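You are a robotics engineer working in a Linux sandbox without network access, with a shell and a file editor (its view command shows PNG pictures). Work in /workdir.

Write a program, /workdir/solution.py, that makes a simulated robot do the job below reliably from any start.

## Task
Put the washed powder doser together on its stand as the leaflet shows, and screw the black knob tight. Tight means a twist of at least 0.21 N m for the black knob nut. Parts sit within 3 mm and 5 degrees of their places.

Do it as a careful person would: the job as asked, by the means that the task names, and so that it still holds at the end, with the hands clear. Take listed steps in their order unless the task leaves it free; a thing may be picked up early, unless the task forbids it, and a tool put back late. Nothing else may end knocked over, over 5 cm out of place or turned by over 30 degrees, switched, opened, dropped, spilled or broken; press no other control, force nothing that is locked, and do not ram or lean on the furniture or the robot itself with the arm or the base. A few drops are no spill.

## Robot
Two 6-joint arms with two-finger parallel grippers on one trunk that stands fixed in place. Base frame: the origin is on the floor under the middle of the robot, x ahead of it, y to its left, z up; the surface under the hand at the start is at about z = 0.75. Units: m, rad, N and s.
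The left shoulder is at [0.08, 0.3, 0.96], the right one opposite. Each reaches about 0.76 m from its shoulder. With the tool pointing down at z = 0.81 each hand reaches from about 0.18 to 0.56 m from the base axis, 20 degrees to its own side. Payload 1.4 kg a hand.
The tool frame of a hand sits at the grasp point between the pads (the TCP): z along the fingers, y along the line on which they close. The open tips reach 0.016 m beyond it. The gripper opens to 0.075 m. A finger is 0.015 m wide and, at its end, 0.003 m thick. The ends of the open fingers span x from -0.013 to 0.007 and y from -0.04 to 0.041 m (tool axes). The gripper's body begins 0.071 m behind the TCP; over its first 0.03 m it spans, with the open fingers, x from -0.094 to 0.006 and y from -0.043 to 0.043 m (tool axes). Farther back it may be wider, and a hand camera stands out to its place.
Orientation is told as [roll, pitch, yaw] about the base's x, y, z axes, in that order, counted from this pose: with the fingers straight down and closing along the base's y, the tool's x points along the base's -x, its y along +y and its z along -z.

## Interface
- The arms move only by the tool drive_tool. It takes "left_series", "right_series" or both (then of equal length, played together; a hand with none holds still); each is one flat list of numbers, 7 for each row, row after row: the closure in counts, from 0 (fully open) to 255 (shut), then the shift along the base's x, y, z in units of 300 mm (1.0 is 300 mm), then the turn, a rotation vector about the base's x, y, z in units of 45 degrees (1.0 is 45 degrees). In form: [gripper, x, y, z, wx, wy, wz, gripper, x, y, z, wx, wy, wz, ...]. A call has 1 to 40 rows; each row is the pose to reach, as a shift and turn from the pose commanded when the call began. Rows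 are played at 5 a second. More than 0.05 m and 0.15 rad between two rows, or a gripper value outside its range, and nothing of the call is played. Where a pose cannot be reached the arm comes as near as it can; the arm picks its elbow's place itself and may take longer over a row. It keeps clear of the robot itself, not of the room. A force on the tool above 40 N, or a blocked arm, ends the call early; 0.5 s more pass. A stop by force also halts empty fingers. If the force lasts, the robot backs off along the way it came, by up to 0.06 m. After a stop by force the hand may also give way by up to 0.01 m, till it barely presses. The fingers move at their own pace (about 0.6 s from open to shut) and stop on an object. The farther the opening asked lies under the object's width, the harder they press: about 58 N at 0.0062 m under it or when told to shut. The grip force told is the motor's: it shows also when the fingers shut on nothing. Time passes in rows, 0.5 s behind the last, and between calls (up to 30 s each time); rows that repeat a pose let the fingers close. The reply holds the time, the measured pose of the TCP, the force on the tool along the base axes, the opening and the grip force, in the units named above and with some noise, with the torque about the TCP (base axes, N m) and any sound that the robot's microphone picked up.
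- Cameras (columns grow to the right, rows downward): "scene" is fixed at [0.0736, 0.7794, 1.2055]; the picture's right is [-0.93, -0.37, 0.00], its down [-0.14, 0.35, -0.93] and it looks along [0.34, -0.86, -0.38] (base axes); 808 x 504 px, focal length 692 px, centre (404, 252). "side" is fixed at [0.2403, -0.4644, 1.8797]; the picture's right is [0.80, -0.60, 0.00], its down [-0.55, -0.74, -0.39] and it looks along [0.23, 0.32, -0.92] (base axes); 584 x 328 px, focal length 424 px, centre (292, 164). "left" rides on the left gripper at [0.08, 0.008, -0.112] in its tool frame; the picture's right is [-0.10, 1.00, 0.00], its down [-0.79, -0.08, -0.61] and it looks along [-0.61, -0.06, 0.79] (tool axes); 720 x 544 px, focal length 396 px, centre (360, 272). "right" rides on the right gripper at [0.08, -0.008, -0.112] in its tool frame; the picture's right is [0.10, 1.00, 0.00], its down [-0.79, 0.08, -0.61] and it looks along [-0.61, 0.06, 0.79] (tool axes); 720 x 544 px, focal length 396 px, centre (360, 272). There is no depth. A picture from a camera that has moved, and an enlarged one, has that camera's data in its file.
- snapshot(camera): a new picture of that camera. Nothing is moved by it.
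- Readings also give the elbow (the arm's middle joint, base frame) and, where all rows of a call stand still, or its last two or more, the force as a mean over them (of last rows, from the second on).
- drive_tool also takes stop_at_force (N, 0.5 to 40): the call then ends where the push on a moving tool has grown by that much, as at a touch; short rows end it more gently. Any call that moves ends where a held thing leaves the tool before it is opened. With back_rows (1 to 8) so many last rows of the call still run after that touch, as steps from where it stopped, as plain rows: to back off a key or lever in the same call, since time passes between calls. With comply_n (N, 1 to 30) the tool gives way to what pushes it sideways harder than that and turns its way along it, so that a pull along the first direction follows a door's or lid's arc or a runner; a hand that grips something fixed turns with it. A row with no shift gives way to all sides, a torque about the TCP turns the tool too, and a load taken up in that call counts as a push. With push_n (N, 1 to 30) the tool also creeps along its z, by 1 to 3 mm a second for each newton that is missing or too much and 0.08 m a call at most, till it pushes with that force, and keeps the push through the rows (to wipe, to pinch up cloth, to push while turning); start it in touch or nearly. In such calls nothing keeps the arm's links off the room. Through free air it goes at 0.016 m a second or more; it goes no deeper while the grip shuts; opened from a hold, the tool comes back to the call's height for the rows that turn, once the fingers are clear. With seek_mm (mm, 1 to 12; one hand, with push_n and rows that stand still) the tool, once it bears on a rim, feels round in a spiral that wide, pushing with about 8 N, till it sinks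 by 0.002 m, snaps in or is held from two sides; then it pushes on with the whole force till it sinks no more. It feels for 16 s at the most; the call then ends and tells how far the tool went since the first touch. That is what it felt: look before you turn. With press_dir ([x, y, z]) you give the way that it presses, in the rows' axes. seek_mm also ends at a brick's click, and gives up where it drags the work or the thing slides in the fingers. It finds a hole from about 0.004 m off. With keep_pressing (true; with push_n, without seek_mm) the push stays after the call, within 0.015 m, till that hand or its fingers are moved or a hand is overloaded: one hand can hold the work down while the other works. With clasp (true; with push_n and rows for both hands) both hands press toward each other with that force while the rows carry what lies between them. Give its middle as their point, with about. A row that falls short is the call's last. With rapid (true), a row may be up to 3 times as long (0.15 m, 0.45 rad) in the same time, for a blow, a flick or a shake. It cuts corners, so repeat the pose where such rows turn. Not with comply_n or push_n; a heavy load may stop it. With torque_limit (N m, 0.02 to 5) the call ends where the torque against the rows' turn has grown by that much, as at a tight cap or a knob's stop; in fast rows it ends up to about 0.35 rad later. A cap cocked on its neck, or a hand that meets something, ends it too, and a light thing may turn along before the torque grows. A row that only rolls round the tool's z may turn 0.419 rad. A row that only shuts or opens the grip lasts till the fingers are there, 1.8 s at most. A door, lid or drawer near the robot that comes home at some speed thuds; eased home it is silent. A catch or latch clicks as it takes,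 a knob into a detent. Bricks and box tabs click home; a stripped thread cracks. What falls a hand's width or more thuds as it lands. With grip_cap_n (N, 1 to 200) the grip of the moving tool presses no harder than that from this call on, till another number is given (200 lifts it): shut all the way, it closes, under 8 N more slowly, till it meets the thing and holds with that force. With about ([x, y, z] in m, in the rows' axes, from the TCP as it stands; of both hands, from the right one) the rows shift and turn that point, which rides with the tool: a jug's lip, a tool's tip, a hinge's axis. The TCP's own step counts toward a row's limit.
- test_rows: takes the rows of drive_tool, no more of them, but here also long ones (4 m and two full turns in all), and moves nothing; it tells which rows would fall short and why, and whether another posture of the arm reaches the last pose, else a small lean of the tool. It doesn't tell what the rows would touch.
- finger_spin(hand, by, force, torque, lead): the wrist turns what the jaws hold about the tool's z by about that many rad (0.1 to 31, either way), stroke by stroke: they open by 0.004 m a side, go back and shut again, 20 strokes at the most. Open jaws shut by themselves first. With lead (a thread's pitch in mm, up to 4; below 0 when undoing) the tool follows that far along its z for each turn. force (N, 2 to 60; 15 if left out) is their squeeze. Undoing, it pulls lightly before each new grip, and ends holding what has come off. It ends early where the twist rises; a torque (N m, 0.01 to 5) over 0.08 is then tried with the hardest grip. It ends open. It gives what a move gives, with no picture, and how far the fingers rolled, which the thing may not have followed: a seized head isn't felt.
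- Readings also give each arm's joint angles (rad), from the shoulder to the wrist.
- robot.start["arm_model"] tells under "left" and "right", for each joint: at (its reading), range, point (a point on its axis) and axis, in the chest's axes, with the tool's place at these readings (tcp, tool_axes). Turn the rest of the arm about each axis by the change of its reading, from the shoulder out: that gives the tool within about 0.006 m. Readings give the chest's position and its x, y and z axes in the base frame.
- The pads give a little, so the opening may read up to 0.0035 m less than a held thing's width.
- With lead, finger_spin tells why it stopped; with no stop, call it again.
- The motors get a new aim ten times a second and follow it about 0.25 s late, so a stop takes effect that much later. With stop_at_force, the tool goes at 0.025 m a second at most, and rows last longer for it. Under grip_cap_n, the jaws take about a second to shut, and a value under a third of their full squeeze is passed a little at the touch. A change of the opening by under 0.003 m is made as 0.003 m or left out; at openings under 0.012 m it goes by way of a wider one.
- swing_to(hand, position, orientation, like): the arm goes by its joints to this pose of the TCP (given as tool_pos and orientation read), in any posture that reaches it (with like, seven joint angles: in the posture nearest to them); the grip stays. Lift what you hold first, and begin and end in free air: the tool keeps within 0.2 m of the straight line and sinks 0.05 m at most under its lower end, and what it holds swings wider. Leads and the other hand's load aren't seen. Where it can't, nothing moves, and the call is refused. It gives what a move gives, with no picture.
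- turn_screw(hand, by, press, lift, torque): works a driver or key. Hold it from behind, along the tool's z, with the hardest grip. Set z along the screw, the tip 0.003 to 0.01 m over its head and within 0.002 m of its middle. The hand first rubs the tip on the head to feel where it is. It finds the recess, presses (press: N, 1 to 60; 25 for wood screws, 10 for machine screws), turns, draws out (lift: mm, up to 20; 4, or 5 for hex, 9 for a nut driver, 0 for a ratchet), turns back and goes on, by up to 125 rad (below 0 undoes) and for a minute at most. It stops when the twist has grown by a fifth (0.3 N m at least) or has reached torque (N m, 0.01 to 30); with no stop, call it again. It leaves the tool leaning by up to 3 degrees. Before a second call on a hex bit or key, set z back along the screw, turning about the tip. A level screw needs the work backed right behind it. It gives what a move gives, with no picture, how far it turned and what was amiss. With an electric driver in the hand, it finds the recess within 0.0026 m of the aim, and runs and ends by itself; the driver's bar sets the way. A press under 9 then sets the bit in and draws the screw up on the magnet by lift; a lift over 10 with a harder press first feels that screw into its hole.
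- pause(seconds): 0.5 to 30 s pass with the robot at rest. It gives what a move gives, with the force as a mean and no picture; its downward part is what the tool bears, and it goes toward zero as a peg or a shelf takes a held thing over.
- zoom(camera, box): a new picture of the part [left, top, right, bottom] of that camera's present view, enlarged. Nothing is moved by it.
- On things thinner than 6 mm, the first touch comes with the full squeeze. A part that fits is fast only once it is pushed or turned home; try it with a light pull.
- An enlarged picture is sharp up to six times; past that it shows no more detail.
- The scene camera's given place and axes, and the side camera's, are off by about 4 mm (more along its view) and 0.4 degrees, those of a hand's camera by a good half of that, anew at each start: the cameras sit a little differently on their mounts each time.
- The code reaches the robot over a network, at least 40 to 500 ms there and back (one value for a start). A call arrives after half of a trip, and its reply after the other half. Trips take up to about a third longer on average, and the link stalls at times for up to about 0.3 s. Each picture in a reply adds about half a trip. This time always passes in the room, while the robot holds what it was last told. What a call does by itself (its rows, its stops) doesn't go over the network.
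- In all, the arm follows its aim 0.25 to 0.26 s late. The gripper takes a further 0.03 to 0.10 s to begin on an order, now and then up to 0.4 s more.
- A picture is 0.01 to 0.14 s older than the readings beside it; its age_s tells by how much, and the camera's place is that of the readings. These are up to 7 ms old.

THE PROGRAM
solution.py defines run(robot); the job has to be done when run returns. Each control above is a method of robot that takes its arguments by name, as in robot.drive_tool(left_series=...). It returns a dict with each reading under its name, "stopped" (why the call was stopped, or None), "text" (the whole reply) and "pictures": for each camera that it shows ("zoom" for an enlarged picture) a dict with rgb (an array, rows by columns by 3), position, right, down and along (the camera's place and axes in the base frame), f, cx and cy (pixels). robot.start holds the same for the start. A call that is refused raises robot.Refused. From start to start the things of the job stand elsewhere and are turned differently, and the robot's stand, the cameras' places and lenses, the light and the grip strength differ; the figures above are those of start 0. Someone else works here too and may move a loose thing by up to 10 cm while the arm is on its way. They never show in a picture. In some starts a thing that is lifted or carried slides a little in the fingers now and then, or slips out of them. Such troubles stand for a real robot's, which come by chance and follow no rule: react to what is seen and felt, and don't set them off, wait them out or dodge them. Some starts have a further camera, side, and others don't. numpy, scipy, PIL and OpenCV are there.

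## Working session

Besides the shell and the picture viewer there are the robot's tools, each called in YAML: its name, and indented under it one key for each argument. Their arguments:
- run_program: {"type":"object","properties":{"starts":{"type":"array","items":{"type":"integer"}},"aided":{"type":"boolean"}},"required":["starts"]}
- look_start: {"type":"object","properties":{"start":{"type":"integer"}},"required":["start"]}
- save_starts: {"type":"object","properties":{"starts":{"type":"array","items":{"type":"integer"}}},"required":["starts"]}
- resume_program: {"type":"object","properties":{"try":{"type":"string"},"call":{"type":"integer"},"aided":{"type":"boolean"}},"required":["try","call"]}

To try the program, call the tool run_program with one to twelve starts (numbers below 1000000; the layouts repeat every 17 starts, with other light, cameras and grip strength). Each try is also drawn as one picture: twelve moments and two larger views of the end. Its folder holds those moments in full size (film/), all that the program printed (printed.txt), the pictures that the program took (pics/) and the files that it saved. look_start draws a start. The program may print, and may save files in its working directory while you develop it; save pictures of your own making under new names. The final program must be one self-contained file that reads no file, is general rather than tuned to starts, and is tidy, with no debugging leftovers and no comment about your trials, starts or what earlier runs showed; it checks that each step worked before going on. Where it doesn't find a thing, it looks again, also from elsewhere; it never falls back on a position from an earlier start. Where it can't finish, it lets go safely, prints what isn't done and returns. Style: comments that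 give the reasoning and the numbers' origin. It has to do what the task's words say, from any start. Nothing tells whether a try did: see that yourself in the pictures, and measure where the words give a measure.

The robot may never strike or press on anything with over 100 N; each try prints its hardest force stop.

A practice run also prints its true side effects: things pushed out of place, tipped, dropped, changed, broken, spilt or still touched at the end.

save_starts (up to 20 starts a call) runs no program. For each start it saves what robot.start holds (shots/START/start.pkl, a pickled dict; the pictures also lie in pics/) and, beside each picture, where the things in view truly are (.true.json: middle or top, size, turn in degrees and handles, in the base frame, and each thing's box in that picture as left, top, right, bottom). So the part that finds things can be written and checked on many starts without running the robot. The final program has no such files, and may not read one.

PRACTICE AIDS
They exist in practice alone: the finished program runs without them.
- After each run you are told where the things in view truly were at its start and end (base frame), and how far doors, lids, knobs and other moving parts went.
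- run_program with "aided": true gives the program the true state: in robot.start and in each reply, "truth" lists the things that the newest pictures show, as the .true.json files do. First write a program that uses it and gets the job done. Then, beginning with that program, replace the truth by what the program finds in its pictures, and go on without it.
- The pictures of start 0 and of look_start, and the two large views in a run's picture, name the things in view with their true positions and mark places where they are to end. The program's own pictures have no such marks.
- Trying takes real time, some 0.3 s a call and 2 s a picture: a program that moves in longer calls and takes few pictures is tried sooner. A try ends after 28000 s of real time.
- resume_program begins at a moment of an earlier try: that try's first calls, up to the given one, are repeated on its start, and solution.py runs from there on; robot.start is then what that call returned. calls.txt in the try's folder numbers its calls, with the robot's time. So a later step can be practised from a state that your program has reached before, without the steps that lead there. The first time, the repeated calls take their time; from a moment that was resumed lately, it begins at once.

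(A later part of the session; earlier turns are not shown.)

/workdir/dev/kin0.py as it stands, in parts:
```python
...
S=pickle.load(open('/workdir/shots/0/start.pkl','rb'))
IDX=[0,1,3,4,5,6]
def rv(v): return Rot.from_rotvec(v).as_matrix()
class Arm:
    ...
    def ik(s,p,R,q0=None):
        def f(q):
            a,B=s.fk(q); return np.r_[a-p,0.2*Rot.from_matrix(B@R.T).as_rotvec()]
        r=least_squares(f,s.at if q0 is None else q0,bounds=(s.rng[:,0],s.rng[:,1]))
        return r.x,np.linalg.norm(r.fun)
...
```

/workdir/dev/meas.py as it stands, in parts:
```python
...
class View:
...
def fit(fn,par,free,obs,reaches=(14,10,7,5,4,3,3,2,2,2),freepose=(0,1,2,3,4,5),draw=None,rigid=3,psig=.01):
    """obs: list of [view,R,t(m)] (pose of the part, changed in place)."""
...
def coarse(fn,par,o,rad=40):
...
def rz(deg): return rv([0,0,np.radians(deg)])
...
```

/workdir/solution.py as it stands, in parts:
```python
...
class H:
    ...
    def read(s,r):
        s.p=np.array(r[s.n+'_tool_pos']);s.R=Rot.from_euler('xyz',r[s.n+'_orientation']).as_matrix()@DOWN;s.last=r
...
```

```bash
cd /workdir; cat > /tmp/t.py <<'E'
import pickle,numpy as np,glob
from scipy.spatial.transform import Rotation as Rot
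np.set_printoptions(suppress=True,precision=1,linewidth=200)
LOG=pickle.load(open(sorted(glob.glob('runs/*_start0/log.pkl'))[-1],'rb'))
DOWN=np.diag([-1.,1,-1]);c=np.array([.57,-.08,.97])
for tag,n,cp,cR,r in LOG:
    if tag in('','away','pic','scene'):continue
    p=np.array(r[n+'_tool_pos']);R=Rot.from_euler('xyz',r[n+'_orientation']).as_matrix()@DOWN
    if tag=='look': print(tag,(p-cp)*1000,np.degrees(Rot.from_matrix(R@cR.T).as_rotvec()),r[n+'_ft_force'],'reach' in r['text']) if n=='right' else 0
    elif tag!='step1': print(tag,(cp-c)*1000,(p-c)*1000,np.degrees(Rot.from_matrix(R@cR.T).as_rotvec()),r[n+'_ft_force'])
print(LOG[4][4]['text'])
E
python3 /tmp/t.py
```

```text
arrive [ 0. -0.  0.] [-1.8 -0.6  6.2] [ 0.8 -0.1 -0.2] [-4.1, -1.8, -1.7]
wait [0. 0. 0.] [-0.8 -0.6  6.9] [ 0.8 -0.4 -0.2] [-3.2, -1.2, -0.6]
step0 [2. 0. 0.] [0.7 0.1 5.5] [ 0.8 -0.4 -0.2] [-2.9, -1.1, 0.0]
step0 [4. 0. 0.] [3.1 0.5 5.8] [ 0.8 -0.4 -0.2] [-2.5, -1.7, -1.3]
step0 [6. 0. 0.] [5.8 0.4 6.1] [ 0.7 -0.5 -0.2] [-2.7, -0.9, -1.6]
step0 [8. 0. 0.] [7.2 0.4 5.8] [ 0.6 -0.5 -0.2] [-3.2, -0.5, -1.8]
step0 [10.  0.  0.] [9.3 0.6 6. ] [ 0.6 -0.5 -0.2] [-3.3, -0.9, -2.0]
step0 [12.  0.  0.] [11.8  1.2  5.9] [ 0.6 -0.6 -0.2] [-3.3, -1.0, -0.4]
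step0 [10.  0.  0.] [11.5  1.3  6.1] [ 0.6 -0.6 -0.2] [2.9, 1.8, 2.0]
step0 [8. 0. 0.] [9.4 0.4 1.2] [ 0.3  0.1 -0.1] [3.0, 2.2, 1.5]
step0 [6. 0. 0.] [ 5.8 -0.3 -6.3] [-0.2  1.1 -0. ] [2.5, 0.5, 0.4]
step0 [4. 0. 0.] [ 3.8 -1.3 -8.9] [-0.3  1.5 -0.1] [4.9, 2.6, 1.4]
step0 [2. 0. 0.] [ 1.5 -0.9 -9.4] [-0.3  1.6  0. ] [2.4, 1.1, 0.6]
step0 [0. 0. 0.] [ 0.2 -1.  -9.6] [-0.4  1.7  0. ] [3.0, 0.8, 0.6]
step0 [-2.  0.  0.] [-2.2 -1.7 -9.3] [-0.4  1.7  0.1] [3.0, 0.6, 0.1]
step0 [-4.  0.  0.] [-4.1 -2.1 -9. ] [-0.4  1.6  0.1] [2.8, 1.2, 0.6]
step0 [-6.  0.  0.] [-6.6 -1.6 -9.5] [-0.4  1.6  0.2] [4.1, 2.4, 1.3]
step0 [-8.  0.  0.] [-8.9 -1.6 -9.4] [-0.4  1.6  0.3] [2.4, 1.9, 0.4]
step0 [-10.   0.   0.] [-10.2  -1.7  -9.3] [-0.5  1.7  0.3] [3.2, 0.1, 0.8]
step0 [-12.   0.   0.] [-12.4  -1.9  -8.5] [-0.4  1.6  0.3] [2.8, 0.7, 0.5]
step0 [-10.   0.   0.] [-12.4  -2.   -9. ] [-0.5  1.7  0.3] [-0.3, -0.6, -0.9]
step0 [-8.  0.  0.] [-12.3  -2.3  -9. ] [-0.5  1.7  0.3] [-0.5, 0.4, -0.2]
step0 [-6.  0.  0.] [-8.5 -0.7 -2.2] [0.  0.6 0.4] [0.2, -0.2, -1.0]
step0 [-4.  0.  0.] [-5.5  0.   3.5] [ 0.4 -0.3  0.3] [-1.6, -0.6, -0.9]
step0 [-2.  0.  0.] [-3.1  0.5  5.7] [ 0.5 -0.5  0.3] [-2.8, -1.1, -1.9]
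step0 [0. 0. 0.] [-0.7  0.9  5.2] [ 0.6 -0.4  0.3] [-3.7, -1.7, -1.6]
step2 [0. 0. 2.] [ 0.  -2.2 -1.1] [-0.2  0.3  0.2] [-1.3, -1.6, -1.3]
step2 [0. 0. 4.] [ 0.9 -1.7  3.1] [-0.1 -0.   0.2] [-2.6, -1.4, -1.9]
step2 [0. 0. 6.] [ 1.3 -1.8  5.9] [ 0.  -0.1  0.2] [-2.5, -1.2, -0.7]
step2 [0. 0. 8.] [ 1.3 -1.7  8.5] [ 0.1 -0.2  0.2] [-2.3, -0.9, -0.9]
step2 [ 0.  0. 10.] [ 0.3 -2.1 10.5] [ 0.  -0.1  0.2] [-0.5, 0.8, 0.1]
step2 [ 0.  0. 12.] [ 0.8 -2.  12.8] [ 0.1 -0.2  0.2] [-1.8, -1.0, -1.7]
step2 [ 0.  0. 10.] [ 0.8 -2.  12.8] [ 0.1 -0.2  0.2] [-0.7, -0.5, 0.4]
step2 [0. 0. 8.] [ 0.9 -1.9 12.8] [ 0.1 -0.2  0.2] [0.3, 0.1, 1.1]
step2 [0. 0. 6.] [ 0.6 -2.  10.5] [0.  0.  0.2] [1.5, 0.2, 1.5]
step2 [0. 0. 4.] [ 0.8 -2.   9.8] [ 0.  -0.1  0.2] [1.4, 0.1, 0.8]
step2 [0. 0. 2.] [-0.3 -2.3  5. ] [-0.2  0.2  0.2] [2.0, 0.0, 0.4]
step2 [0. 0. 0.] [ 0.1 -2.2  2. ] [-0.2  0.3  0.2] [0.7, 1.0, 0.9]
step2 [ 0.  0. -2.] [ 0.1 -1.9  0.4] [-0.1  0.4  0.2] [1.4, 1.1, 0.9]
step2 [ 0.  0. -4.] [-0.1 -1.7 -2.6] [-0.1  0.4  0.2] [1.1, 1.0, 0.1]
step2 [ 0.  0. -6.] [-0.8 -2.5 -6.7] [-0.2  0.6  0.2] [1.3, 0.6, 0.7]
step2 [ 0.  0. -8.] [ -0.8  -3.2 -10.2] [-0.3  0.8  0.2] [3.7, 1.9, 1.9]
step2 [  0.   0. -10.] [ -0.9  -2.3 -11.8] [-0.4  0.7  0.2] [2.3, 0.2, 1.0]
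step2 [  0.   0. -12.] [ -0.6  -2.1 -13.7] [-0.3  0.6  0.2] [1.1, -0.6, 0.2]
step2 [  0.   0. -10.] [ -0.7  -2.1 -13.7] [-0.4  0.7  0.2] [0.0, -0.4, 0.1]
step2 [ 0.  0. -8.] [ -0.8  -2.1 -13.6] [-0.4  0.7  0.2] [-1.2, 0.2, 0.3]
step2 [ 0.  0. -6.] [ -0.8  -2.1 -13.4] [-0.3  0.6  0.2] [-0.8, -0.4, -1.5]
step2 [ 0.  0. -4.] [ 0.6 -1.5 -8.3] [-0.1  0.2  0.2] [0.3, -0.5, -0.7]
step2 [ 0.  0. -2.] [ 0.6 -1.5 -6.8] [-0.1  0.3  0.2] [-1.7, -0.7, -1.5]
step2 [0. 0. 0.] [ 0.4 -1.4 -3.8] [-0.1  0.2  0.2] [-0.7, -0.3, -0.4]
back [0. 0. 0.] [ -0.5  -2.1 -11.8] [-0.7  1.7  0.1] [4.6, 2.2, 0.6]
back [0. 0. 0.] [ 0.6 -0.4 -1.4] [0.  0.6 0.4] [2.4, 1.4, 1.0]
back [0. 0. 0.] [ -1.2   2.8 -13.5] [-0.6  1.9  0.5] [4.2, 1.8, 0.6]
back [0. 0. 0.] [0.7 2.2 5.1] [ 0.7 -0.8  0.4] [-3.2, -1.6, -0.8]
back [0. 0. 0.] [-0.3  2.2  5.8] [ 0.7 -0.7  0.2] [-4.5, -2.1, -1.4]
dither0.008 [0. 0. 0.] [-0.6  0.1 -4.2] [-0.2  0.7  0.1] [1.3, -0.1, 0.3]
back [0. 0. 0.] [ 1.1 -2.1  6.1] [ 0.4 -1.  -0.1] [-3.5, -1.6, -0.8]
dither0.008 [0. 0. 0.] [-0.4 -0.6 -3.5] [-0.2  0.7  0. ] [0.5, 0.2, -0.2]
back [0. 0. 0.] [ -1.    1.2 -13.4] [-0.9  1.9 -0.3] [5.3, 1.8, 1.2]
dither0.008 [0. 0. 0.] [-0.4 -0.5 -3.6] [-0.4  0.5 -0. ] [-2.2, -0.3, 0.2]
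back [0. 0. 0.] [-1.8 -1.5 -9.4] [-0.4  1.5  0.5] [3.1, 1.4, 1.5]
dither0.008 [0. 0. 0.] [-0.9  0.4 -4.7] [-0.1  0.8  0.2] [-0.3, 0.7, 1.0]
back [0. 0. 0.] [  1.2  -1.3 -10.4] [-0.4  1.3  0.1] [1.7, 1.5, -0.1]
dither0.016 [0. 0. 0.] [-0.8 -1.  -3.8] [-0.2  0.8  0. ] [1.6, -0.2, 0.3]
back [0. 0. 0.] [ 1.4 -0.8  9.5] [ 0.7 -1.3  0.1] [-4.3, -1.7, -0.8]
dither0.016 [0. 0. 0.] [-1.8 -0.5 -7.7] [-0.4  1.   0.1] [0.9, 0.2, -0.4]
back [0. 0. 0.] [-1.7  0.6  9.4] [ 0.8 -1.2  0.1] [-3.7, -1.5, -0.7]
dither0.016 [0. 0. 0.] [-2.1  0.  -5.2] [-0.2  0.8  0.2] [0.0, -0.2, -1.0]
back [0. 0. 0.] [-0.2  0.3 -6. ] [-0.4  1.   0.1] [2.2, 1.0, 1.3]
dither0.016 [0. 0. 0.] [-1.3 -0.1 -3.7] [-0.2  0.7  0.1] [0.3, 0.0, 0.0]
look [ 2.7  2.2 -6.1] [-0.2  0.3 -0.3] [3.0, 2.1, 0.7] False
look [ 1.1 -0.7  4.2] [ 0.5 -0.7  0.5] [-5.3, -2.7, -1.7] False
look [-0.6 -1.  -5.9] [-0.3  1.4  0.3] [3.4, 0.9, 0.5] False
look [-1.4 -1.1 -6.3] [-0.4  1.2  0.5] [2.0, 1.9, 0.4] False
look [ -8.9   3.2 -10.8] [ 3.3 -7.9 -5.1] [-1.4, -1.8, -0.7] True
look [-17.3   2.2 -16.2] [ 2.9 -5.2 -4.7] [4.1, 1.9, 1.7] False
look [-14.6   1.5 -18.2] [ 0.9 -5.8 -3.9] [2.6, 1.9, 0.2] False
look [-14.6   1.6 -17.1] [ 3.1 -5.2 -4.6] [1.8, 1.2, 0.5] False
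look [-14.3   2.7  -5.9] [ 1.3 -8.1 -4.1] [-4.1, -1.4, -1.1] False
look [-14.2   1.2 -13.5] [ 2.1 -6.1 -5.2] [3.2, 1.4, 0.2] False
look [-14.7   2.1  -8.6] [ 3.9 -6.8 -4.7] [-4.9, -1.4, -1.0] False
look [-13.7   1.2  -6.7] [ 3.3 -7.2 -4. ] [-5.0, -2.7, -2.0] False
look [-17.3   0.7 -18.6] [ 3.6 -4.3 -5.1] [4.4, 1.3, 0.6] False
look [-12.2   2.9 -13.6] [ 3.7 -6.2 -3.9] [1.2, 1.2, 0.3] False
clock: 8.9
left_tool_pos: [0.3995, 0.3503, 0.9992]
left_orientation: [0.005, -0.492, -0.002]
left_ft_force: [0.7, 0.4, 0.0]
left_wrist_torque: [0.01, 0.01, 0.03]
left_gripper_width: 0.0751
left_grip_force: 0.1
left_joint angles: [-0.164, -0.01, 0.0, 1.791, 0.874, 1.499, -0.147]
left_elbow: [0.077, 0.3031, 1.2241]
right_tool_pos: [0.5707, -0.0799, 0.9755]
right_orientation: [0.014, -0.711, 0.337]
right_ft_force: [-2.9, -1.1, 0.0]
right_wrist_torque: [0.03, -0.03, -0.02]
right_gripper_width: 0.0751
right_grip_force: 0.1
right_joint angles: [0.412, 0.658, 0.0, 1.084, 0.691, 1.606, 0.058]
right_elbow: [0.2259, -0.227, 1.1689]
right joints allow a turn about the tool's z of: [1.92, -2.094]
chest position: [0.0001, 0.0002, 0.9601]
chest axes: [[1.0, 0.0, 0.0], [0.0, 1.0, 0.0], [0.0, 0.0, 1.0]]
```

```bash
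cd /workdir/dev; cat > a1.py <<'E'
from kin0 import *
import glob, matplotlib
E
python3 -c "import matplotlib" ; cat > a1.py <<'E'
from kin0 import *
import glob
np.set_printoptions(suppress=True,precision=1,linewidth=200)
LOG=pickle.load(open(sorted(glob.glob('../runs/*_start0/log.pkl'))[-1],'rb'))
A=Arm(S,'right');prev=None
for i,(tag,n,cp,cR,r) in enumerate(LOG[:100]):
    if n!='right':continue
    p=np.array(r[n+'_tool_pos']);R=Rot.from_euler('xyz',r[n+'_orientation']).as_matrix()@DOWN
    qr=np.array(r[n+'_joint angles'])[IDX]
    qc=A.ik(cp,cR,qr)[0];q=A.ik(p,R,qr)[0]
    if prev is not None and (i<8 or i%2==0): print(tag[:6].ljust(6),'dcmd',(qc-prev[0])*1000,'dq',(q-prev[1])*1000,'err',(qc-q)*1000,(q-qr)*1000 if i<8 else '')
    prev=qc,q
E
python3 a1.py
```

```text
arrive dcmd [ 416.3  506.1 -596.9 -108.1   42.6   50.8] dq [ 410.1  476.1 -587.3 -115.2   25.2   61.5] err [ 3.  16.  -5.2 -3.3  9.1 -7.3] [-1.4 -1.1  1.5 -0.1 -2.1 -0.5]
wait   dcmd [ 0.  0. -0.  0.  0.  0.] dq [-0.   0.6 -1.8 -2.6  2.2 -0.2] err [ 3.1 15.5 -3.4 -0.6  6.9 -7.1] [-1.4 -1.5  2.6 -0.7  0.  -0.8]
step0  dcmd [ -1.7   9.2 -15.2   5.9  -1.1  -1.3] dq [ 0.1  7.8 -7.3 -0.6  0.1  0.1] err [  1.3  16.9 -11.4   5.9   5.8  -8.4] [ 0.7 -2.6  4.4 -3.3  0.1 -0.7]
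step0  dcmd [ -1.7   9.4 -15.5   6.1  -1.1  -1.3] dq [ -1.2  11.  -18.7   6.7  -0.7  -1. ] err [ 0.9 15.3 -8.2  5.3  5.5 -8.7] [-0.5 -0.7 -0.3 -0.6 -0.6  0.3]
step0  dcmd [ -1.6   9.5 -15.8   6.3  -1.1  -1.3] dq [ -2.   12.8 -22.4   9.6  -0.6  -3.1] err [ 1.2 12.  -1.6  2.   5.1 -6.9] [-0.6  0.1  2.3 -1.  -1.3 -0.7]
step0  dcmd [ -1.6   9.7 -16.2   6.5  -1.   -1.2] dq [ -0.6   6.7 -10.    3.3   0.9  -1.2] err [ 0.2 14.9 -7.8  5.1  3.1 -6.9] [ 0.8 -0.1  0.3  0.3 -0.3  0. ]
step0  dcmd [ -1.6   9.8 -16.5   6.6  -1.   -1.2] dq [ -1.3  10.8 -18.8   8.   -0.9  -1. ] err [-0.1 14.  -5.5  3.7  2.9 -7.2] 
step0  dcmd [  1.6 -10.   16.9  -6.8   1.    1.2] dq [ 0.4 -1.2  1.2  0.   0.3  0.3] err [ 0.   3.8 11.  -0.7  2.1 -5.5] 
step0  dcmd [ 1.6 -9.7 16.2 -6.5  1.   1.2] dq [ 1.6  0.3 20.3 -1.5  0.8  0.5] err [  1.9 -18.   14.  -14.9   4.6  -2.4] 
step0  dcmd [ 1.7 -9.4 15.5 -6.1  1.1  1.3] dq [ 2.  -8.1 14.7 -4.6 -1.1  0. ] err [  3.5 -24.3  16.2 -19.5   7.7  -0.8] 
step0  dcmd [ 1.7 -9.1 15.  -5.8  1.1  1.3] dq [  0.7 -12.5  19.7  -7.1   0.2  -1. ] err [  4.9 -26.1  20.1 -23.6   8.    1.8] 
step0  dcmd [ 1.7 -8.9 14.4 -5.5  1.1  1.3] dq [  3.1 -10.3  19.   -8.5   1.7   0.9] err [  4.4 -22.   11.2 -16.9   7.9   3. ] 
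step0  dcmd [ 1.7 -8.7 14.  -5.2  1.1  1.3] dq [ 0.7 -3.8  4.9  0.9 -0.3 -0.1] err [  5.4 -25.4  18.1 -22.2  10.6   6. ] 
step0  dcmd [ -1.7   8.6 -13.8   5.1  -1.1  -1.3] dq [-0.2  1.8 -1.9  2.1 -0.3 -0.1] err [  4.1 -15.2   2.8 -17.1   9.8   5. ] 
step0  dcmd [ -1.7   8.8 -14.2   5.4  -1.1  -1.3] dq [ -0.3  -1.4 -14.9  -4.7  -0.5  -0.3] err [  1.6   3.8 -10.7  -1.7   8.4   3.2] 
step0  dcmd [ -1.7   9.  -14.7   5.6  -1.1  -1.3] dq [ -1.    8.  -19.8   7.7  -0.4  -0.9] err [ 0.5 14.8 -7.   3.5  7.4  1.6] 
step1  dcmd [ 3.8  4.1 -6.8  2.8  2.4  2.9] dq [ 2.3  2.6 -3.4 -1.2  2.3  0.1] err [ 1.9 12.9 -6.4  6.   8.3  2.8] 
step1  dcmd [ 3.8  4.2 -7.1  2.9  2.4  2.9] dq [  2.2   6.9 -11.3   4.5   1.4   1.6] err [ 5.9  8.7  2.   2.  12.1  7.4] 
step1  dcmd [ 3.7  4.4 -7.3  3.1  2.4  2.9] dq [ 0.7  3.8 -6.5  0.6 -1.4  0.5] err [ 6.5 10.4 -1.9  4.5 17.4 10.2] 
step1  dcmd [-3.7 -4.4  7.4 -3.1 -2.4 -2.9] dq [-2.2  2.  -3.3  1.2 -1.4 -1.7] err [ 2.1  6.4  8.  -1.6 13.2  5.3] 
step1  dcmd [-3.8 -4.3  7.2 -3.  -2.4 -2.9] dq [-1.8  0.7  8.6  0.6 -1.7 -0.8] err [-1.3 -1.1 11.5 -7.7 11.9  1.4] 
step1  dcmd [-3.8 -4.2  6.9 -2.9 -2.4 -2.9] dq [-3.1 -0.3 12.4 -3.   2.   1.1] err [ -3.4  -8.7  12.  -10.1   5.3  -5.2] 
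step1  dcmd [-3.8 -4.1  6.7 -2.8 -2.4 -2.9] dq [-4.8 -0.4  1.1 -0.6  0.9 -3.7] err [ -2.7 -17.8  18.7 -16.8   0.9  -6.6] 
step1  dcmd [-3.8 -3.9  6.5 -2.6 -2.5 -2.9] dq [-3.4 -0.4  4.  -0.7 -0.9 -3.3] err [ -2.1 -24.1  15.4 -17.3  -0.7  -5.6] 
step1  dcmd [-3.9 -3.8  6.3 -2.5 -2.5 -3. ] dq [-2.5 -1.6  4.1 -1.5  0.4 -1.9] err [ -3.  -26.   20.3 -20.6  -5.4  -6.2] 
step1  dcmd [ 3.9  3.8 -6.2  2.5  2.5  3. ] dq [ 1.3  0.7 -2.   1.4  2.8  1. ] err [ -0.7 -22.5  15.  -18.8  -6.   -4.4] 
step1  dcmd [ 3.8  3.9 -6.4  2.6  2.5  2.9] dq [ 1.1  0.5 -1.3  0.7 -1.6 -0.7] err [  3.7 -14.5   2.3 -13.8  -0.2   1.2] 
step1  dcmd [ 3.8  4.  -6.6  2.7  2.5  2.9] dq [  4.2   0.9 -11.6   2.8   1.1   0.7] err [ 5.2 -6.6 -2.  -9.3  2.4  4.9] 
step2  dcmd [ 0.   0.6 -8.9  8.3  0.   0. ] dq [ 0.3 -1.1 -9.1  1.2  0.6 -0.1] err [ 4.2 -2.3 -5.2  0.7  3.6  6. ] 
step2  dcmd [ 0.   0.8 -9.3  8.5  0.  -0. ] dq [ -1.2   0.3 -10.7   8.2  -2.7  -1. ] err [ 5.1  0.1 -1.6  3.7  5.8  7. ] 
step2  dcmd [-0.   1.  -9.6  8.6 -0.   0. ] dq [ 0.  -3.5 -2.7  7.2 -0.   0.1] err [ 4.8  5.2 -7.6  4.7  5.6  6.8] 
step2  dcmd [-0.  -1.1  9.8 -8.7 -0.   0. ] dq [0. 0. 0. 0. 0. 0.] err [ 5.   2.6  5.4 -4.7  5.7  7. ] 
step2  dcmd [-0.  -0.9  9.4 -8.5 -0.  -0. ] dq [ 0.   0.6  6.7 -4.3 -0.1  0.1] err [  4.9  -0.6  18.9 -18.    5.7   6.8] 
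step2  dcmd [-0.  -0.7  9.1 -8.4 -0.   0. ] dq [ 0.9  0.2 15.4 -8.5  2.3  1. ] err [  4.1  -0.6  15.2 -19.5   3.5   6. ] 
step2  dcmd [-0.  -0.5  8.8 -8.3 -0.  -0. ] dq [-0.1 -0.1  6.5 -6.5 -2.1 -0.1] err [  4.4  -4.8  20.8 -22.7   5.7   6.2] 
step2  dcmd [ 0.  -0.3  8.5 -8.2  0.   0. ] dq [-1.  -0.3 14.3 -9.1 -0.9 -0.6] err [  4.9  -4.    9.4 -17.2   6.3   6.4] 
step2  dcmd [-0.  -0.2  8.2 -8.  -0.  -0. ] dq [ 2.3  1.3  4.3 -5.4  2.8  1. ] err [  3.8  -6.    9.3 -17.2   3.6   5.5] 
step2  dcmd [-0.   0.1 -8.1  8.  -0.  -0. ] dq [ 0.   1.6 -3.6  4.  -0.1  0.1] err [  3.6  -7.1   3.6 -10.4   3.5   5.3] 
step2  dcmd [-0.   0.3 -8.4  8.1 -0.  -0. ] dq [ 0.  -2.1  3.6 -3.5  0.1 -0. ] err [  3.5  -4.1 -16.9   9.1   3.3   5.3] 
step2  dcmd [ 0.   0.4 -8.6  8.2 -0.  -0. ] dq [ -0.    2.4 -10.8  10.4  -0.1   0. ] err [ 4.1 -5.1 -7.9  7.2  5.5  6. ] 
away   dcmd [ -15.9   34.9 -173.4  138.1  -10.3  -12.2] dq [  -8.4   21.1 -181.2  137.1   -1.9   -1.9] err [-3.9 11.6 -1.7  9.  -3.3 -4.6] 
away   dcmd [-51.2 -18.2 -35.9  53.1 -32.9 -39.2] dq [-45.  -18.9 -24.2  32.5 -20.1 -28.4] err [ -2.2 -26.4   1.9   1.4  -8.9  -6.6] 
away   dcmd [  11.4  143.2 -196.3   53.5    7.3    8.7] dq [   9.2  118.8 -169.8   25.     2.5    5.2] err [ 6.  13.3 -9.5 14.  15.2  9.2] 
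away   dcmd [  -2.8 -138.6  216.2  -77.7   -1.8   -2.1] dq [  -3.4 -145.4  212.9  -77.5    0.1    1.7] err [ -3.1 -28.7  24.9 -21.1   4.3  -3.4] 
away   dcmd [  18.3 -114.3  238.4 -123.4   11.8   14. ] dq [ 11.1 -82.1 220.3 -92.7   7.5   6.7] err [  6.5 -22.2  13.4 -18.6  12.6   8.4] 
dither dcmd [ 0.  0. -0.  0.  0.  0.] dq [-2.2 21.5 -8.8 14.5  2.6 -3.5] err [ 0.1 -9.4  4.6 -7.1  2.3  0.3] 
back   dcmd [  13.8  126.7 -240.5  114.3    8.9   10.6] dq [   6.    88.2 -214.1   85.     3.5    1.4] err [  4.4  17.  -12.5  13.5   1.    1.8] 
away   dcmd [  41.6  117.6 -186.    70.1   26.7   31.9] dq [  38.9   93.5 -179.1   51.6   19.1   26.2] err [ 4.3 15.  -0.   8.9 10.6  5.6] 
dither dcmd [ 0.  0. -0.  0.  0.  0.] dq [ -3.6 -28.8  21.5 -20.   -3.6  -8.7] err [-0.4 -7.4  2.8 -5.5 -2.9  1.5] 
back   dcmd [  44.5 -111.5  215.6 -103.2   28.7   34.1] dq [ 39.2 -76.2 193.5 -74.   11.   22.1] err [  3.8 -15.8   1.3 -12.1  10.5   6.6] 
away   dcmd [ -14.1  111.5 -112.9    1.    -9.1  -10.8] dq [  -9.8   90.8 -104.7   -9.2   -1.4   -3.8] err [-3.7 10.3 -3.   1.8 -1.  -6.3] 
dither dcmd [-0. -0.  0. -0. -0. -0.] dq [  2.4 -17.1   6.3   1.8   2.2   3. ] err [  2.1  -8.6   5.7 -11.    3.4   0.2] Traceback (most recent call last):
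  File "<string>", line 1, in <module>
    import matplotlib
ModuleNotFoundError: No module named 'matplotlib'
```

```bash
cd /workdir/dev; cat > a2.py <<'E'
from meas import *
from kin0 import Arm,S,IDX,DOWN
import glob
np.set_printoptions(suppress=True,precision=1,linewidth=200)
LOG=pickle.load(open(sorted(glob.glob('../runs/*_start0/log.pkl'))[-1],'rb'))
par=dict(L=102,F=70,B=70,t=8,sr=5,sh=57.5,sc=1.4,px=86,py=40,pr=9,ph=45.5,lh=59.4,lr=4,rh=63.5,rr=3.8,c=1.3,e=40,h=12.25,hc=1,lo=102,li=94,lf=60,lb=60,H=85)
o=[View(LOG[-1][4]['pictures']['scene']),rz(-92),np.array([.58,-.08,.835])]
coarse(stand,par,o,30)
_,ims=fit(stand,par,[],[o],reaches=(8,6,4,3,2,2),psig=.004)
print(o[2]*1000,Rot.from_matrix(o[1]).as_euler('xyz',True))
Rs=rz(Rot.from_matrix(o[1]).as_euler('xyz',True)[2]);ts=o[2].copy();ts[2]=.835
out=[];ims=[]
for tag,n,cp,cR,r in LOG:
    if tag!='pic':continue
    v=View(r['pictures'][n]);o=[v,Rs.copy(),ts.copy()]
    coarse(stand,par,o,50)
    _,im=fit(stand,par,[],[o],reaches=(14,12,10,8,8,6,6,4,4,3,3,2,2,2),psig=.02);ims+=im
    dR=Rs@o[1].T;p=np.array(r[n+'_tool_pos']);R=Rot.from_euler('xyz',r[n+'_orientation']).as_matrix()@DOWN
    pt=dR@(p-o[2])+ts
    print(n,np.array(r[n+'_joint angles'])[IDX]*57.3,'dp',(pt-p)*1000,'rot tool',np.degrees(R.T@Rot.from_matrix(dR).as_rotvec()))
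    out.append((n,p,R,pt,dR@R,np.array(r[n+'_joint angles'])[IDX]))
pickle.dump(out,open('/tmp/err.pkl','wb'))
Image.fromarray(np.vstack([np.hstack(ims[0:3]),np.hstack(ims[14:17])])).resize((1620,816)).save('/tmp/b.png')
E
python3 a2.py | paste - -
```

```text
 | med 0.55	[587.8 -64.3 828.4] [  1.3   0.4 -89.7]
 | med 0.21	Traceback (most recent call last):
  File "/workdir/dev/a2.py", line 18, in <module>
    dR=Rs@o[1].T;p=np.array(r[n+'_tool_pos']);R=Rot.from_euler('xyz',r[n+'_orientation']).as_matrix()@DOWN
                            ~^^^^^^^^^^^^^^^
KeyError: 'right_tool_pos'
```

View /tmp/b.png

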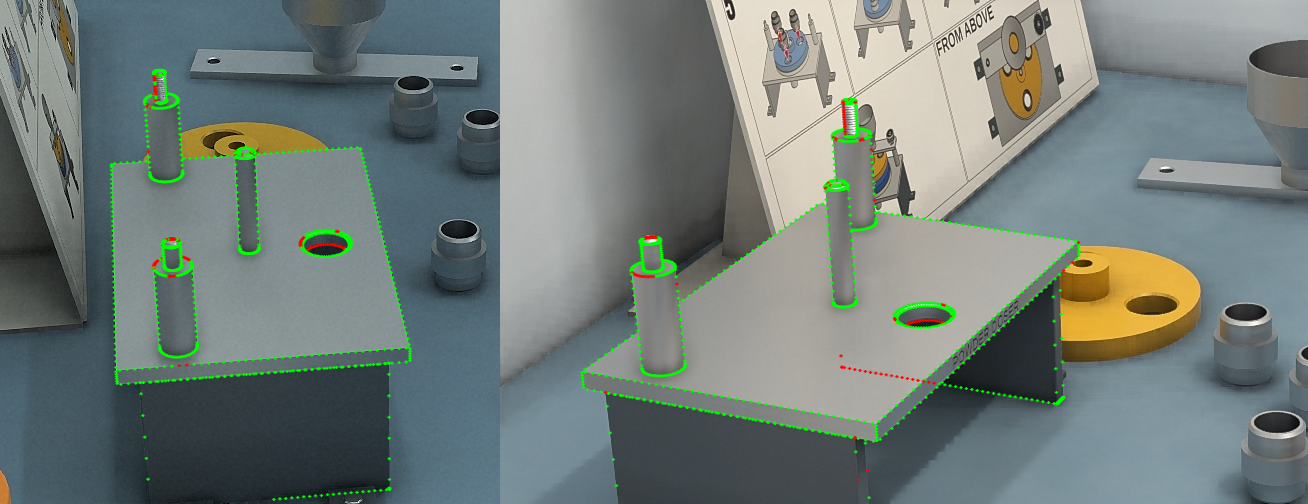

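```bash
cd /workdir/dev; python3 - <<'E'
s=open('a2.py').read()
s=s.replace("    if tag!='pic':continue\n    v=View(r['pictures'][n]);","    if tag!='pic':\n        last=r;continue\n    v=View(r['pictures'][n]);r=last;")
s=s.replace("coarse(stand,par,o,30)\n_,ims=fit(stand,par,[],[o],reaches=(8,6,4,3,2,2),psig=.004)","coarse(stand,par,o,30)\n_,ims=fit(stand,par,[],[o],reaches=(8,8,6,6,4,4,4,3,3,3,2,2,2,2),psig=.02)")
s=s.replace("    print(n,np","    print((R.T@(v.p-p)*1000),n[0],np")
open('a2.py','w').write(s)
E
python3 a2.py | paste - -
```

```text
 | med 0.55	[587.7 -63.9 828.6] [  1.3   0.4 -89.7]
 | med 0.21	[  79.9   -7.3 -112.1] r [ 19.1  27.8  75.3  49.4  80.5 -17.4] dp [10.1  0.9 -3.6] rot tool [-1.3  3.6 -1.6]
 | med 0.23	[  78.8   -7.4 -113. ] r [23.8 43.5 51.  60.8 87.8 -4.4] dp [ 9.9 -2.1 -2.5] rot tool [-0.5  3.7 -1.9]
 | med 0.26	[  80.5   -7.9 -112.5] r [26.3 28.2 80.7 38.5 92.8  4.9] dp [10.1 -2.5 -5.4] rot tool [-0.1  3.8 -2.1]
 | med 0.29	[  80.    -7.6 -112.1] r [ 29.9  12.2 108.7  14.2  99.3   9.2] dp [10.8 -3.1 -8. ] rot tool [ 0.1  3.7 -2.4]
 | med 0.24	[  79.4   -7.5 -112.5] r [23.9 55.4 21.1 82.8 88.7 -8.3] dp [ 0.1 -0.2 -2.8] rot tool [-0.8  3.8 -2.3]
 | med 0.22	[  79.8   -7.6 -112.3] r [23.9 46.1 51.4 57.9 86.4 -9.4] dp [ 8.9 -0.  -3.7] rot tool [-0.8  3.8 -2. ]
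 | med 0.22	[  80.3   -7.3 -112. ] r [29.5 34.2 70.7 47.7 99.6 17.2] dp [ 9.8 -3.3 -3.9] rot tool [ 0.6  3.7 -2.5]
 | med 0.24	[  79.9   -7.7 -112.2] r [ 30.3  19.  104.2   9.4 102.5  13.6] dp [10.5 -2.7 -9. ] rot tool [ 0.4  3.6 -2.5]
 | med 0.25	[  79.7   -7.5 -112.4] r [ 29.3  33.3  73.2  40.7 100.4  14.7] dp [ 8.7 -0.6 -3.9] rot tool [ 0.5  3.6 -2.8]
 | med 0.25	[  79.5   -7.7 -112.5] r [ 29.8  17.1 100.9  23.1 100.   12.7] dp [10.  -3.5 -6.4] rot tool [ 0.4  3.7 -2.5]
 | med 0.25	[  79.3   -7.4 -112.7] r [ 23.1  43.4  51.3  60.7  85.6 -12.4] dp [ 9.5  0.3 -2.1] rot tool [-0.9  3.6 -1.9]
 | med 0.25	[  79.8   -7.2 -112.2] r [24.7 45.6 36.7 76.5 89.9 -1.5] dp [ 7.7 -1.8 -1.6] rot tool [-0.4  3.7 -2.1]
 | med 0.25	[  80.2   -7.5 -111.8] r [ 20.5  27.2  84.1  36.6  81.3 -13.2] dp [ 9.7  0.2 -5.1] rot tool [-1.1  3.7 -1.6]
 | med 0.32	[  79.5   -7.8 -112.3] r [24.  18.5 89.9 37.5 88.6 -1.6] dp [10.5 -2.7 -4.9] rot tool [-0.5  3.7 -1.9]
 | med 0.26	[  80.6    6.1 -112.9] l [ 37.9  16.8 103.   12.2 100.    9. ] dp [8.2 2.8 3.2] rot tool [ 0.4 -1.   0.5]
 | med 0.3	[  80.7    6.2 -113.4] l [35.4 38.3 58.9 52.6 94.6  7.6] dp [ 7.7  0.7 -0.2] rot tool [ 0.7 -1.1  0.4]
 | med 0.23	[  80.3    6.4 -113.5] l [32.9 48.1 39.8 65.  89.9 -0.6] dp [ 7.4  1.  -1.1] rot tool [ 0.5 -1.3  0.5]
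 | med 0.25	[  80.7    6.4 -113.3] l [ 44.6  24.4  92.5  20.2 113.3  22.4] dp [9.3 2.8 0.4] rot tool [ 0.6 -0.6  0.2]
 | med 0.26	[  80.4    6.4 -113.5] l [29.4 29.5 84.9 17.2 80.9 -8.1] dp [6.1 1.9 3.5] rot tool [-0.  -1.7  1. ]
 | med 0.3	[  80.6    6.6 -113.5] l [ 27.3  18.6  99.5  17.1  79.5 -10.7] dp [6.3 0.4 3.2] rot tool [ 0.  -1.6  1. ]
 | med 0.26	[  80.2    6.1 -113.5] l [ 30.   55.9  20.2  78.5  84.6 -10.9] dp [11.8  1.8 -0.8] rot tool [ 0.4 -1.7  0.3]
 | med 0.28	[  80.4    6.5 -113.2] l [ 36.4  22.5 103.2   1.7  98.6   6.2] dp [8.1 3.6 2.9] rot tool [ 0.3 -1.2  0.6]
 | med 0.3	[  81.1    6.4 -113.8] l [ 28.9  22.  103.9   2.1  81.1  -6.6] dp [6.1 1.5 3.9] rot tool [ 0.  -1.5  1.1]
 | med 0.25	[  80.5    6.3 -113.1] l [37.  21.  94.7 23.8 98.3  9.7] dp [8.1 2.6 1.8] rot tool [ 0.6 -1.   0.3]
 | med 0.24	[  80.2    6.9 -113.5] l [33.6 56.6 22.5 74.7 91.6  1.8] dp [ 9.9  0.2 -1.2] rot tool [ 0.7 -1.5  0.4]
 | med 0.24	[  80.4    6.3 -113. ] l [33.6 59.8 20.3 74.5 91.6  1.9] dp [10.2  0.7 -3.1] rot tool [ 0.8 -1.1  0.4]
 | med 0.32	[  80.7    6.4 -113.4] l [ 38.8   2.2 124.7  -2.3 101.1   8.4] dp [6.7 1.3 4.5] rot tool [ 0.3 -1.2  0.6]
 | med 0.27	[  79.9    6.4 -113.5] l [32.9 50.  38.5 63.7 89.  -2.6] dp [ 7.6  0.9 -0.9] rot tool [ 0.5 -1.3  0.5]
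```

View /tmp/b.png

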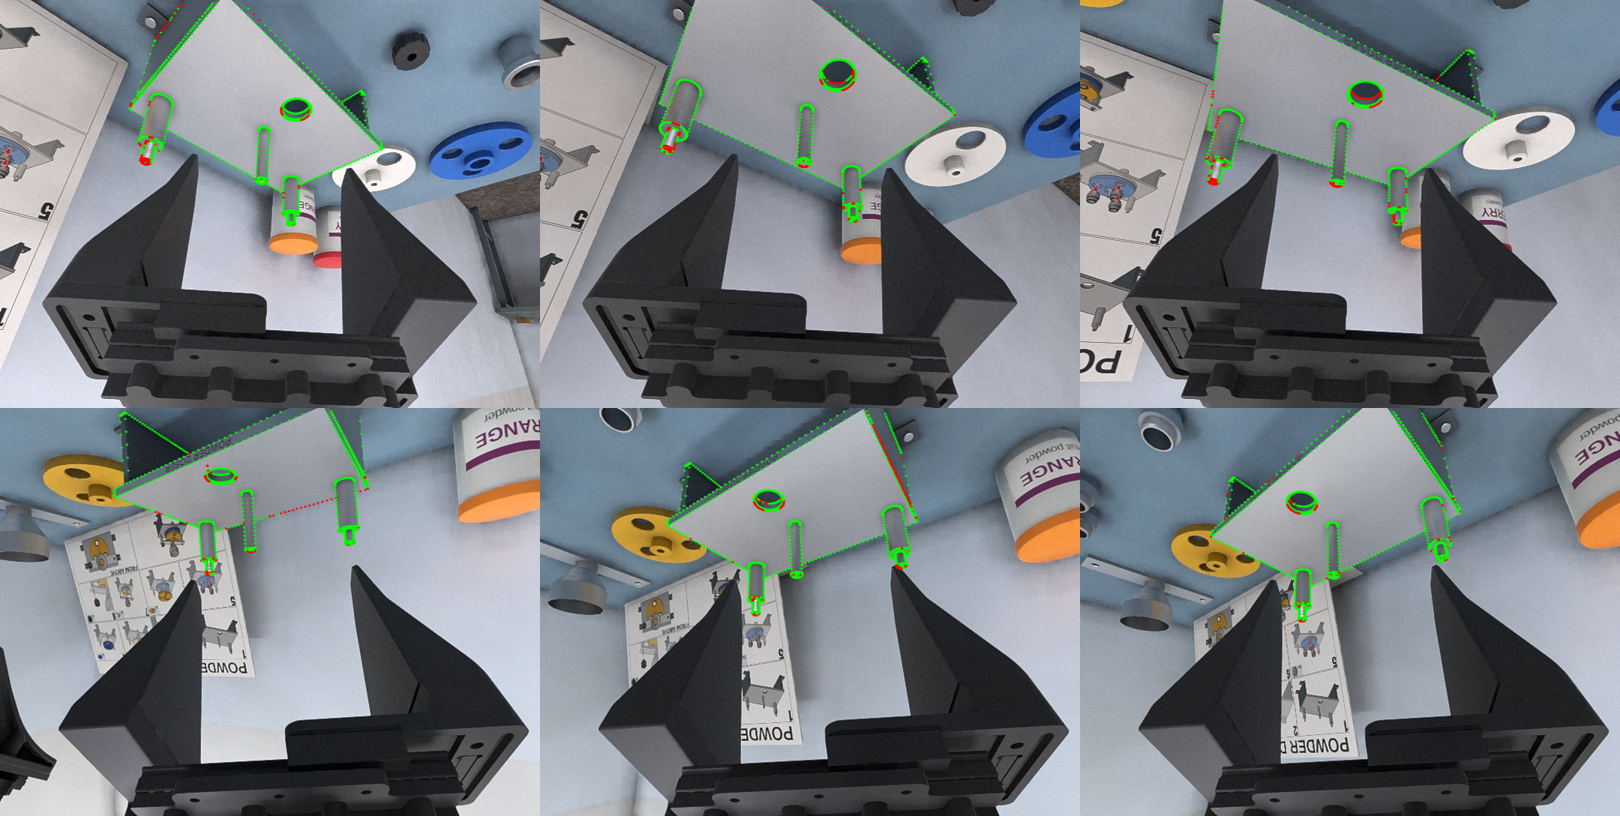

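```bash
cd /workdir/dev; python3 - <<'E'
s=open('a2.py').read()
s=s.replace("out.append((n,p,R,pt,dR@R,np.array(r[n+'_joint angles'])[IDX]))","out.append((n,v.p,v.R.T,Rs.T@(dR@(v.p-o[2])),Rs.T@dR@v.R.T,np.array(r[n+'_joint angles'])[IDX],p,R))")
open('a2.py','w').write(s)
E
python3 a2.py >/dev/null; cat > a3.py <<'E'
from kin0 import *
np.set_printoptions(suppress=True,precision=2,linewidth=200)
D=pickle.load(open('/tmp/err.pkl','rb'))
A={n:Arm(S,n) for n in('left','right')}
M={}
for n in A:
    c=S['pictures'][n];p=np.array(S[n+'_tool_pos']);R=Rot.from_euler('xyz',S[n+'_orientation']).as_matrix()@DOWN
    M[n]=(R.T@(c['position']-p),R.T@np.array([c['right'],c['down'],c['along']]).T);print(M[n][0]*1000)
def axes(a,q):
    R=np.eye(3);t=np.zeros(3);P=[];X=[]
    for i in range(6):
        P.append(R@a.pt[i]+t);X.append(R@a.ax[i]);Ri=rv(a.ax[i]*(q[i]-a.at[i])); t=t+R@(a.pt[i]-Ri@a.pt[i]); R=R@Ri
    return np.array(P),np.array(X),R@a.p0+t
def grav(a,q):
    P,X,tcp=axes(a,q);g=np.array([0,0,-9.8])
    m=[(1,(P[1]+P[2])/2,1.2),(2,(P[2]+P[3])/2,1.),(3,P[4],.45),(4,P[5],.4),(5,P[5]+X[5]*np.sign(X[5]@(tcp-P[5]))*.04,.6)]
    return np.array([sum(X[i]@np.cross(c-P[i],g*w) for j,c,w in m if j>=i) for i in range(6)])
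pre=[]
for n,cp,cR,tp,tR,q,p,R in D:
    Rt=cR@M[n][1].T;pt=cp-Rt@M[n][0];q=A[n].ik(pt,Rt,q)[0];P,X,_=axes(A[n],q);pre.append((P,X,grav(A[n],q),pt,Rt))
def res(x,flex,full):
    out=[]
    Rs=rv([0,0,x[2]]);ts=np.array([x[0],x[1],.835])
    for (n,cp,cR,tp,tR,q,p,R),(P,X,g,pt,Rt) in zip(D,pre):
        y=x[3:][:24] if n=='left' else x[27:]
        dq=y[:6]+(y[12:18]*g if flex else 0)
        Rr=np.eye(3);t=np.zeros(3)
        if full: Rr=rv(y[18:21]);t=y[21:24]+P[0]-Rr@P[0]
        for i in range(6):
            Ri=rv(X[i]*dq[i]);t=t+Rr@(P[i]-Ri@P[i]);Rr=Rr@Ri
        c=Rr@(cp+Rt@y[6:9])+t;C=Rr@Rt@rv(y[9:12])@Rt.T@cR
        # compare where the stand's middle lies as seen from the camera
        a=C.T@(ts-c);b=tR.T@(-tp)
        out.append(np.r_[Rt.T@cR@(a-b)*1000,np.degrees(Rt.T@Rot.from_matrix(C@(Rs@tR).T).as_rotvec())*4])
    return np.array(out)
sig=np.r_[1,1,1,np.tile([.03]*6+[.003]*3+[.005]*3+[.01]*6+[.01]*3+[.003]*3,2)]
for flex,full in((0,0),(1,0),(1,1)):
    x0=np.zeros(51);x0[:3]=.587,-.064,-np.pi/2
    r=least_squares(lambda x:np.r_[res(x,flex,full).ravel()/.5,(x-x0)/sig],x0,loss='soft_l1',x_scale=sig)
    e=res(r.x,flex,full);print('median abs',np.median(abs(e),0)/[1,1,1,4,4,4],'max',abs(e).max(0)/[1,1,1,4,4,4]);print(r.x[:3]*[1000,1000,57.3]);print(r.x[3:27]*1000);print(r.x[27:]*1000)
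print(pre[0][2])
E
python3 a3.py
```

```text
[  80.49    6.23 -113.02]
[  79.56   -7.6  -112.55]
median abs [0.5  0.55 0.37 0.05 0.06 0.07] max [7.18 6.34 1.89 0.14 0.19 0.29]
[575.12 -91.29 -92.64]
[ 27.35  -2.53   8.17 -28.71 -28.07 -27.5   -5.42  -0.7    5.49  -5.71  -0.41   0.76   0.     0.     0.    -0.    -0.    -0.     0.     0.     0.    -0.     0.     0.  ]
[-37.    -6.94   5.01  63.06  -0.06 -23.39  -1.17  -2.06   1.     1.83   4.98   0.1    0.     0.     0.     0.     0.     0.     0.     0.     0.     0.     0.     0.  ]
median abs [0.33 0.5  0.33 0.05 0.06 0.05] max [6.4  6.19 1.68 0.16 0.22 0.28]
[574.49 -85.88 -92.25]
[ 20.41 -28.72  11.04 -33.59 -30.75 -27.67  -2.79  -0.93   6.21  -8.23   0.89   0.85  -0.     1.48   0.89   6.59  -3.35   0.    -0.    -0.     0.    -0.     0.    -0.  ]
[-27.46   4.66  20.37  60.16   1.45 -20.88  -1.64  -1.83   0.67   1.56   4.36   0.09   0.    -0.62  -3.79   4.16  -1.81   0.     0.     0.     0.     0.     0.     0.  ]
median abs [0.32 0.47 0.31 0.05 0.06 0.04] max [6.24 6.21 1.69 0.12 0.22 0.24]
[574.74 -85.61 -92.14]
[ 16.69 -26.32  13.82 -36.79 -30.92 -27.36  -2.06  -0.87   6.84  -7.99   0.99   0.83  -0.     1.42   0.76   6.6   -3.5   -0.     0.04  -0.88  -1.64  -0.57  -0.75   1.82]
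[-24.64  -8.6   15.5   66.63   5.15 -24.43  -2.09  -1.76  -0.33   1.63   2.5    0.03   0.    -0.43  -3.37   4.31  -0.52  -0.     0.95  10.21  -2.17   0.57   0.75  -2.52]
[ 0.    9.39  5.73  0.91  0.08 -0.  ]
```

```bash
cd /workdir; cat > solution.py <<'E'
import numpy as np, pickle
from scipy.spatial.transform import Rotation as Rot
DOWN=np.diag([-1.,1,-1])
def rv(v): return Rot.from_rotvec(v).as_matrix()
def proj(c,p):
    d=np.array(p)-np.array(c['position']); z=d@np.array(c['along'])
    return c['cx']+c['f']*(d@np.array(c['right']))/z, c['cy']+c['f']*(d@np.array(c['down']))/z, z
def run(robot):
    LOG=[];c=robot.start['pictures']['scene']
    look=np.array([.42,.3,1.0])-c['position'];az=np.arctan2(look[1],look[0])+np.pi/2;el=np.arcsin(-look[2]/np.linalg.norm(look))
    for k,(yaw,g) in enumerate(((0,0),(-np.pi/2,0),(-np.pi/2,150))):
        O=rv([0,0,az])@rv([-el,0,0])@rv([0,0,yaw])
        try: r=robot.swing_to(hand='left',position=[.42,.3,.96],orientation=Rot.from_matrix(O).as_euler('xyz').tolist())
        except robot.Refused as e: print(e);continue
        r=robot.drive_tool(left_series=[g,0,0,0,0,0,0]*5)
        u,v,z=proj(c,np.array([.42,.3,.96])+O@np.array([0.02,0,.1]));h=.15*c['f']/z
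        LOG.append((r,robot.zoom(camera='scene',box=[int(u-h*1.6),int(v-h),int(u+h*1.6),int(v+h)])['pictures']['zoom'],robot.snapshot(camera='left')['pictures']['left']))
    pickle.dump(LOG,open('log.pkl','wb'))
E
```

```text
(no output)
```

run_program:
  starts: [8]

```text
start 8: the program ran to its end; ended at 10 s after 12 calls; force stops 0; side effects: none; picture: runs/006_start8/film.png
truly, at the start (base frame, m): outlet spout middle [0.384, 0.065, 0.772], turned -80.0 degrees; white wear plate middle [0.584, 0.12, 0.765], turned -56.0 degrees; blue cup wheel middle [0.454, 0.215, 0.762], turned -80.0 degrees; measuring cup middle [0.395, -0.19, 0.768], turned -64.0 degrees; measuring cup middle [0.485, -0.226, 0.768], turned -84.0 degrees; measuring cup middle [0.375, -0.349, 0.768], turned -118.0 degrees; yellow top plate middle [0.564, -0.338, 0.764], turned -109.0 degrees; powder hopper middle [0.48, -0.5, 0.791], turned 4.0 degrees; black knob nut middle [0.41, -0.081, 0.761], turned 77.0 degrees; leaflet middle [0.722, -0.422, 0.899], turned -91.0 degrees; berry powder tub middle [0.73, 0.248, 0.806], turned -94.0 degrees; orange powder tub middle [0.729, 0.123, 0.806], turned -106.0 degrees
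truly, at the end (base frame, m): outlet spout middle [0.384, 0.065, 0.772], turned -80.0 degrees; white wear plate middle [0.584, 0.12, 0.765], turned -56.0 degrees; blue cup wheel middle [0.454, 0.215, 0.762], turned -80.0 degrees; measuring cup middle [0.395, -0.19, 0.768], turned -64.0 degrees; measuring cup middle [0.485, -0.226, 0.768], turned -84.0 degrees; measuring cup middle [0.375, -0.349, 0.768], turned -118.0 degrees; yellow top plate middle [0.564, -0.338, 0.764], turned -109.0 degrees; powder hopper middle [0.48, -0.5, 0.791], turned 4.0 degrees; black knob nut middle [0.41, -0.081, 0.761], turned 77.0 degrees; leaflet middle [0.722, -0.422, 0.899], turned -91.0 degrees; berry powder tub middle [0.73, 0.248, 0.806], turned -94.0 degrees; orange powder tub middle [0.729, 0.123, 0.806], turned -106.0 degrees
```

```bash
cd /workdir/dev; cat > g1.py <<'E'
from meas import *
from kin0 import DOWN
import glob
LOG=pickle.load(open(sorted(glob.glob('../runs/*_start8/log.pkl'))[-1],'rb'))
ims=[]
for k,(r,z,own) in enumerate(LOG[:2]):
    v=View(z);p=np.array(r['left_tool_pos']);R=Rot.from_euler('xyz',r['left_orientation']).as_matrix()@DOWN
    im=cv2.resize((255*(z['rgb']/255.)**.55).astype(np.uint8),None,fx=2,fy=2)
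    for a in range(-120,121,20):
        for b in range(-240,21,20):
            q=np.array([a,0,b] if k==0 else [-40,a,b])/1000;u=v.proj(p+R@q)*2
            cv2.circle(im,(int(u[0]),int(u[1])),4 if a==0 or b==0 else 2,(255,0,0) if (a%100 and b%100) else (0,255,0),-1)
    ims.append(im[:,350:1300])
Image.fromarray(np.hstack(ims)).save('/tmp/a.png')
Image.fromarray(np.hstack([(255*(l[2]['rgb']/255.)**.55).astype(np.uint8) for l in LOG[1:]])).save('/tmp/b.png')
print([l[0]['left_gripper_width'] for l in LOG])
E
python3 g1.py
```

```text
[0.075, 0.075, 0.0314]
```

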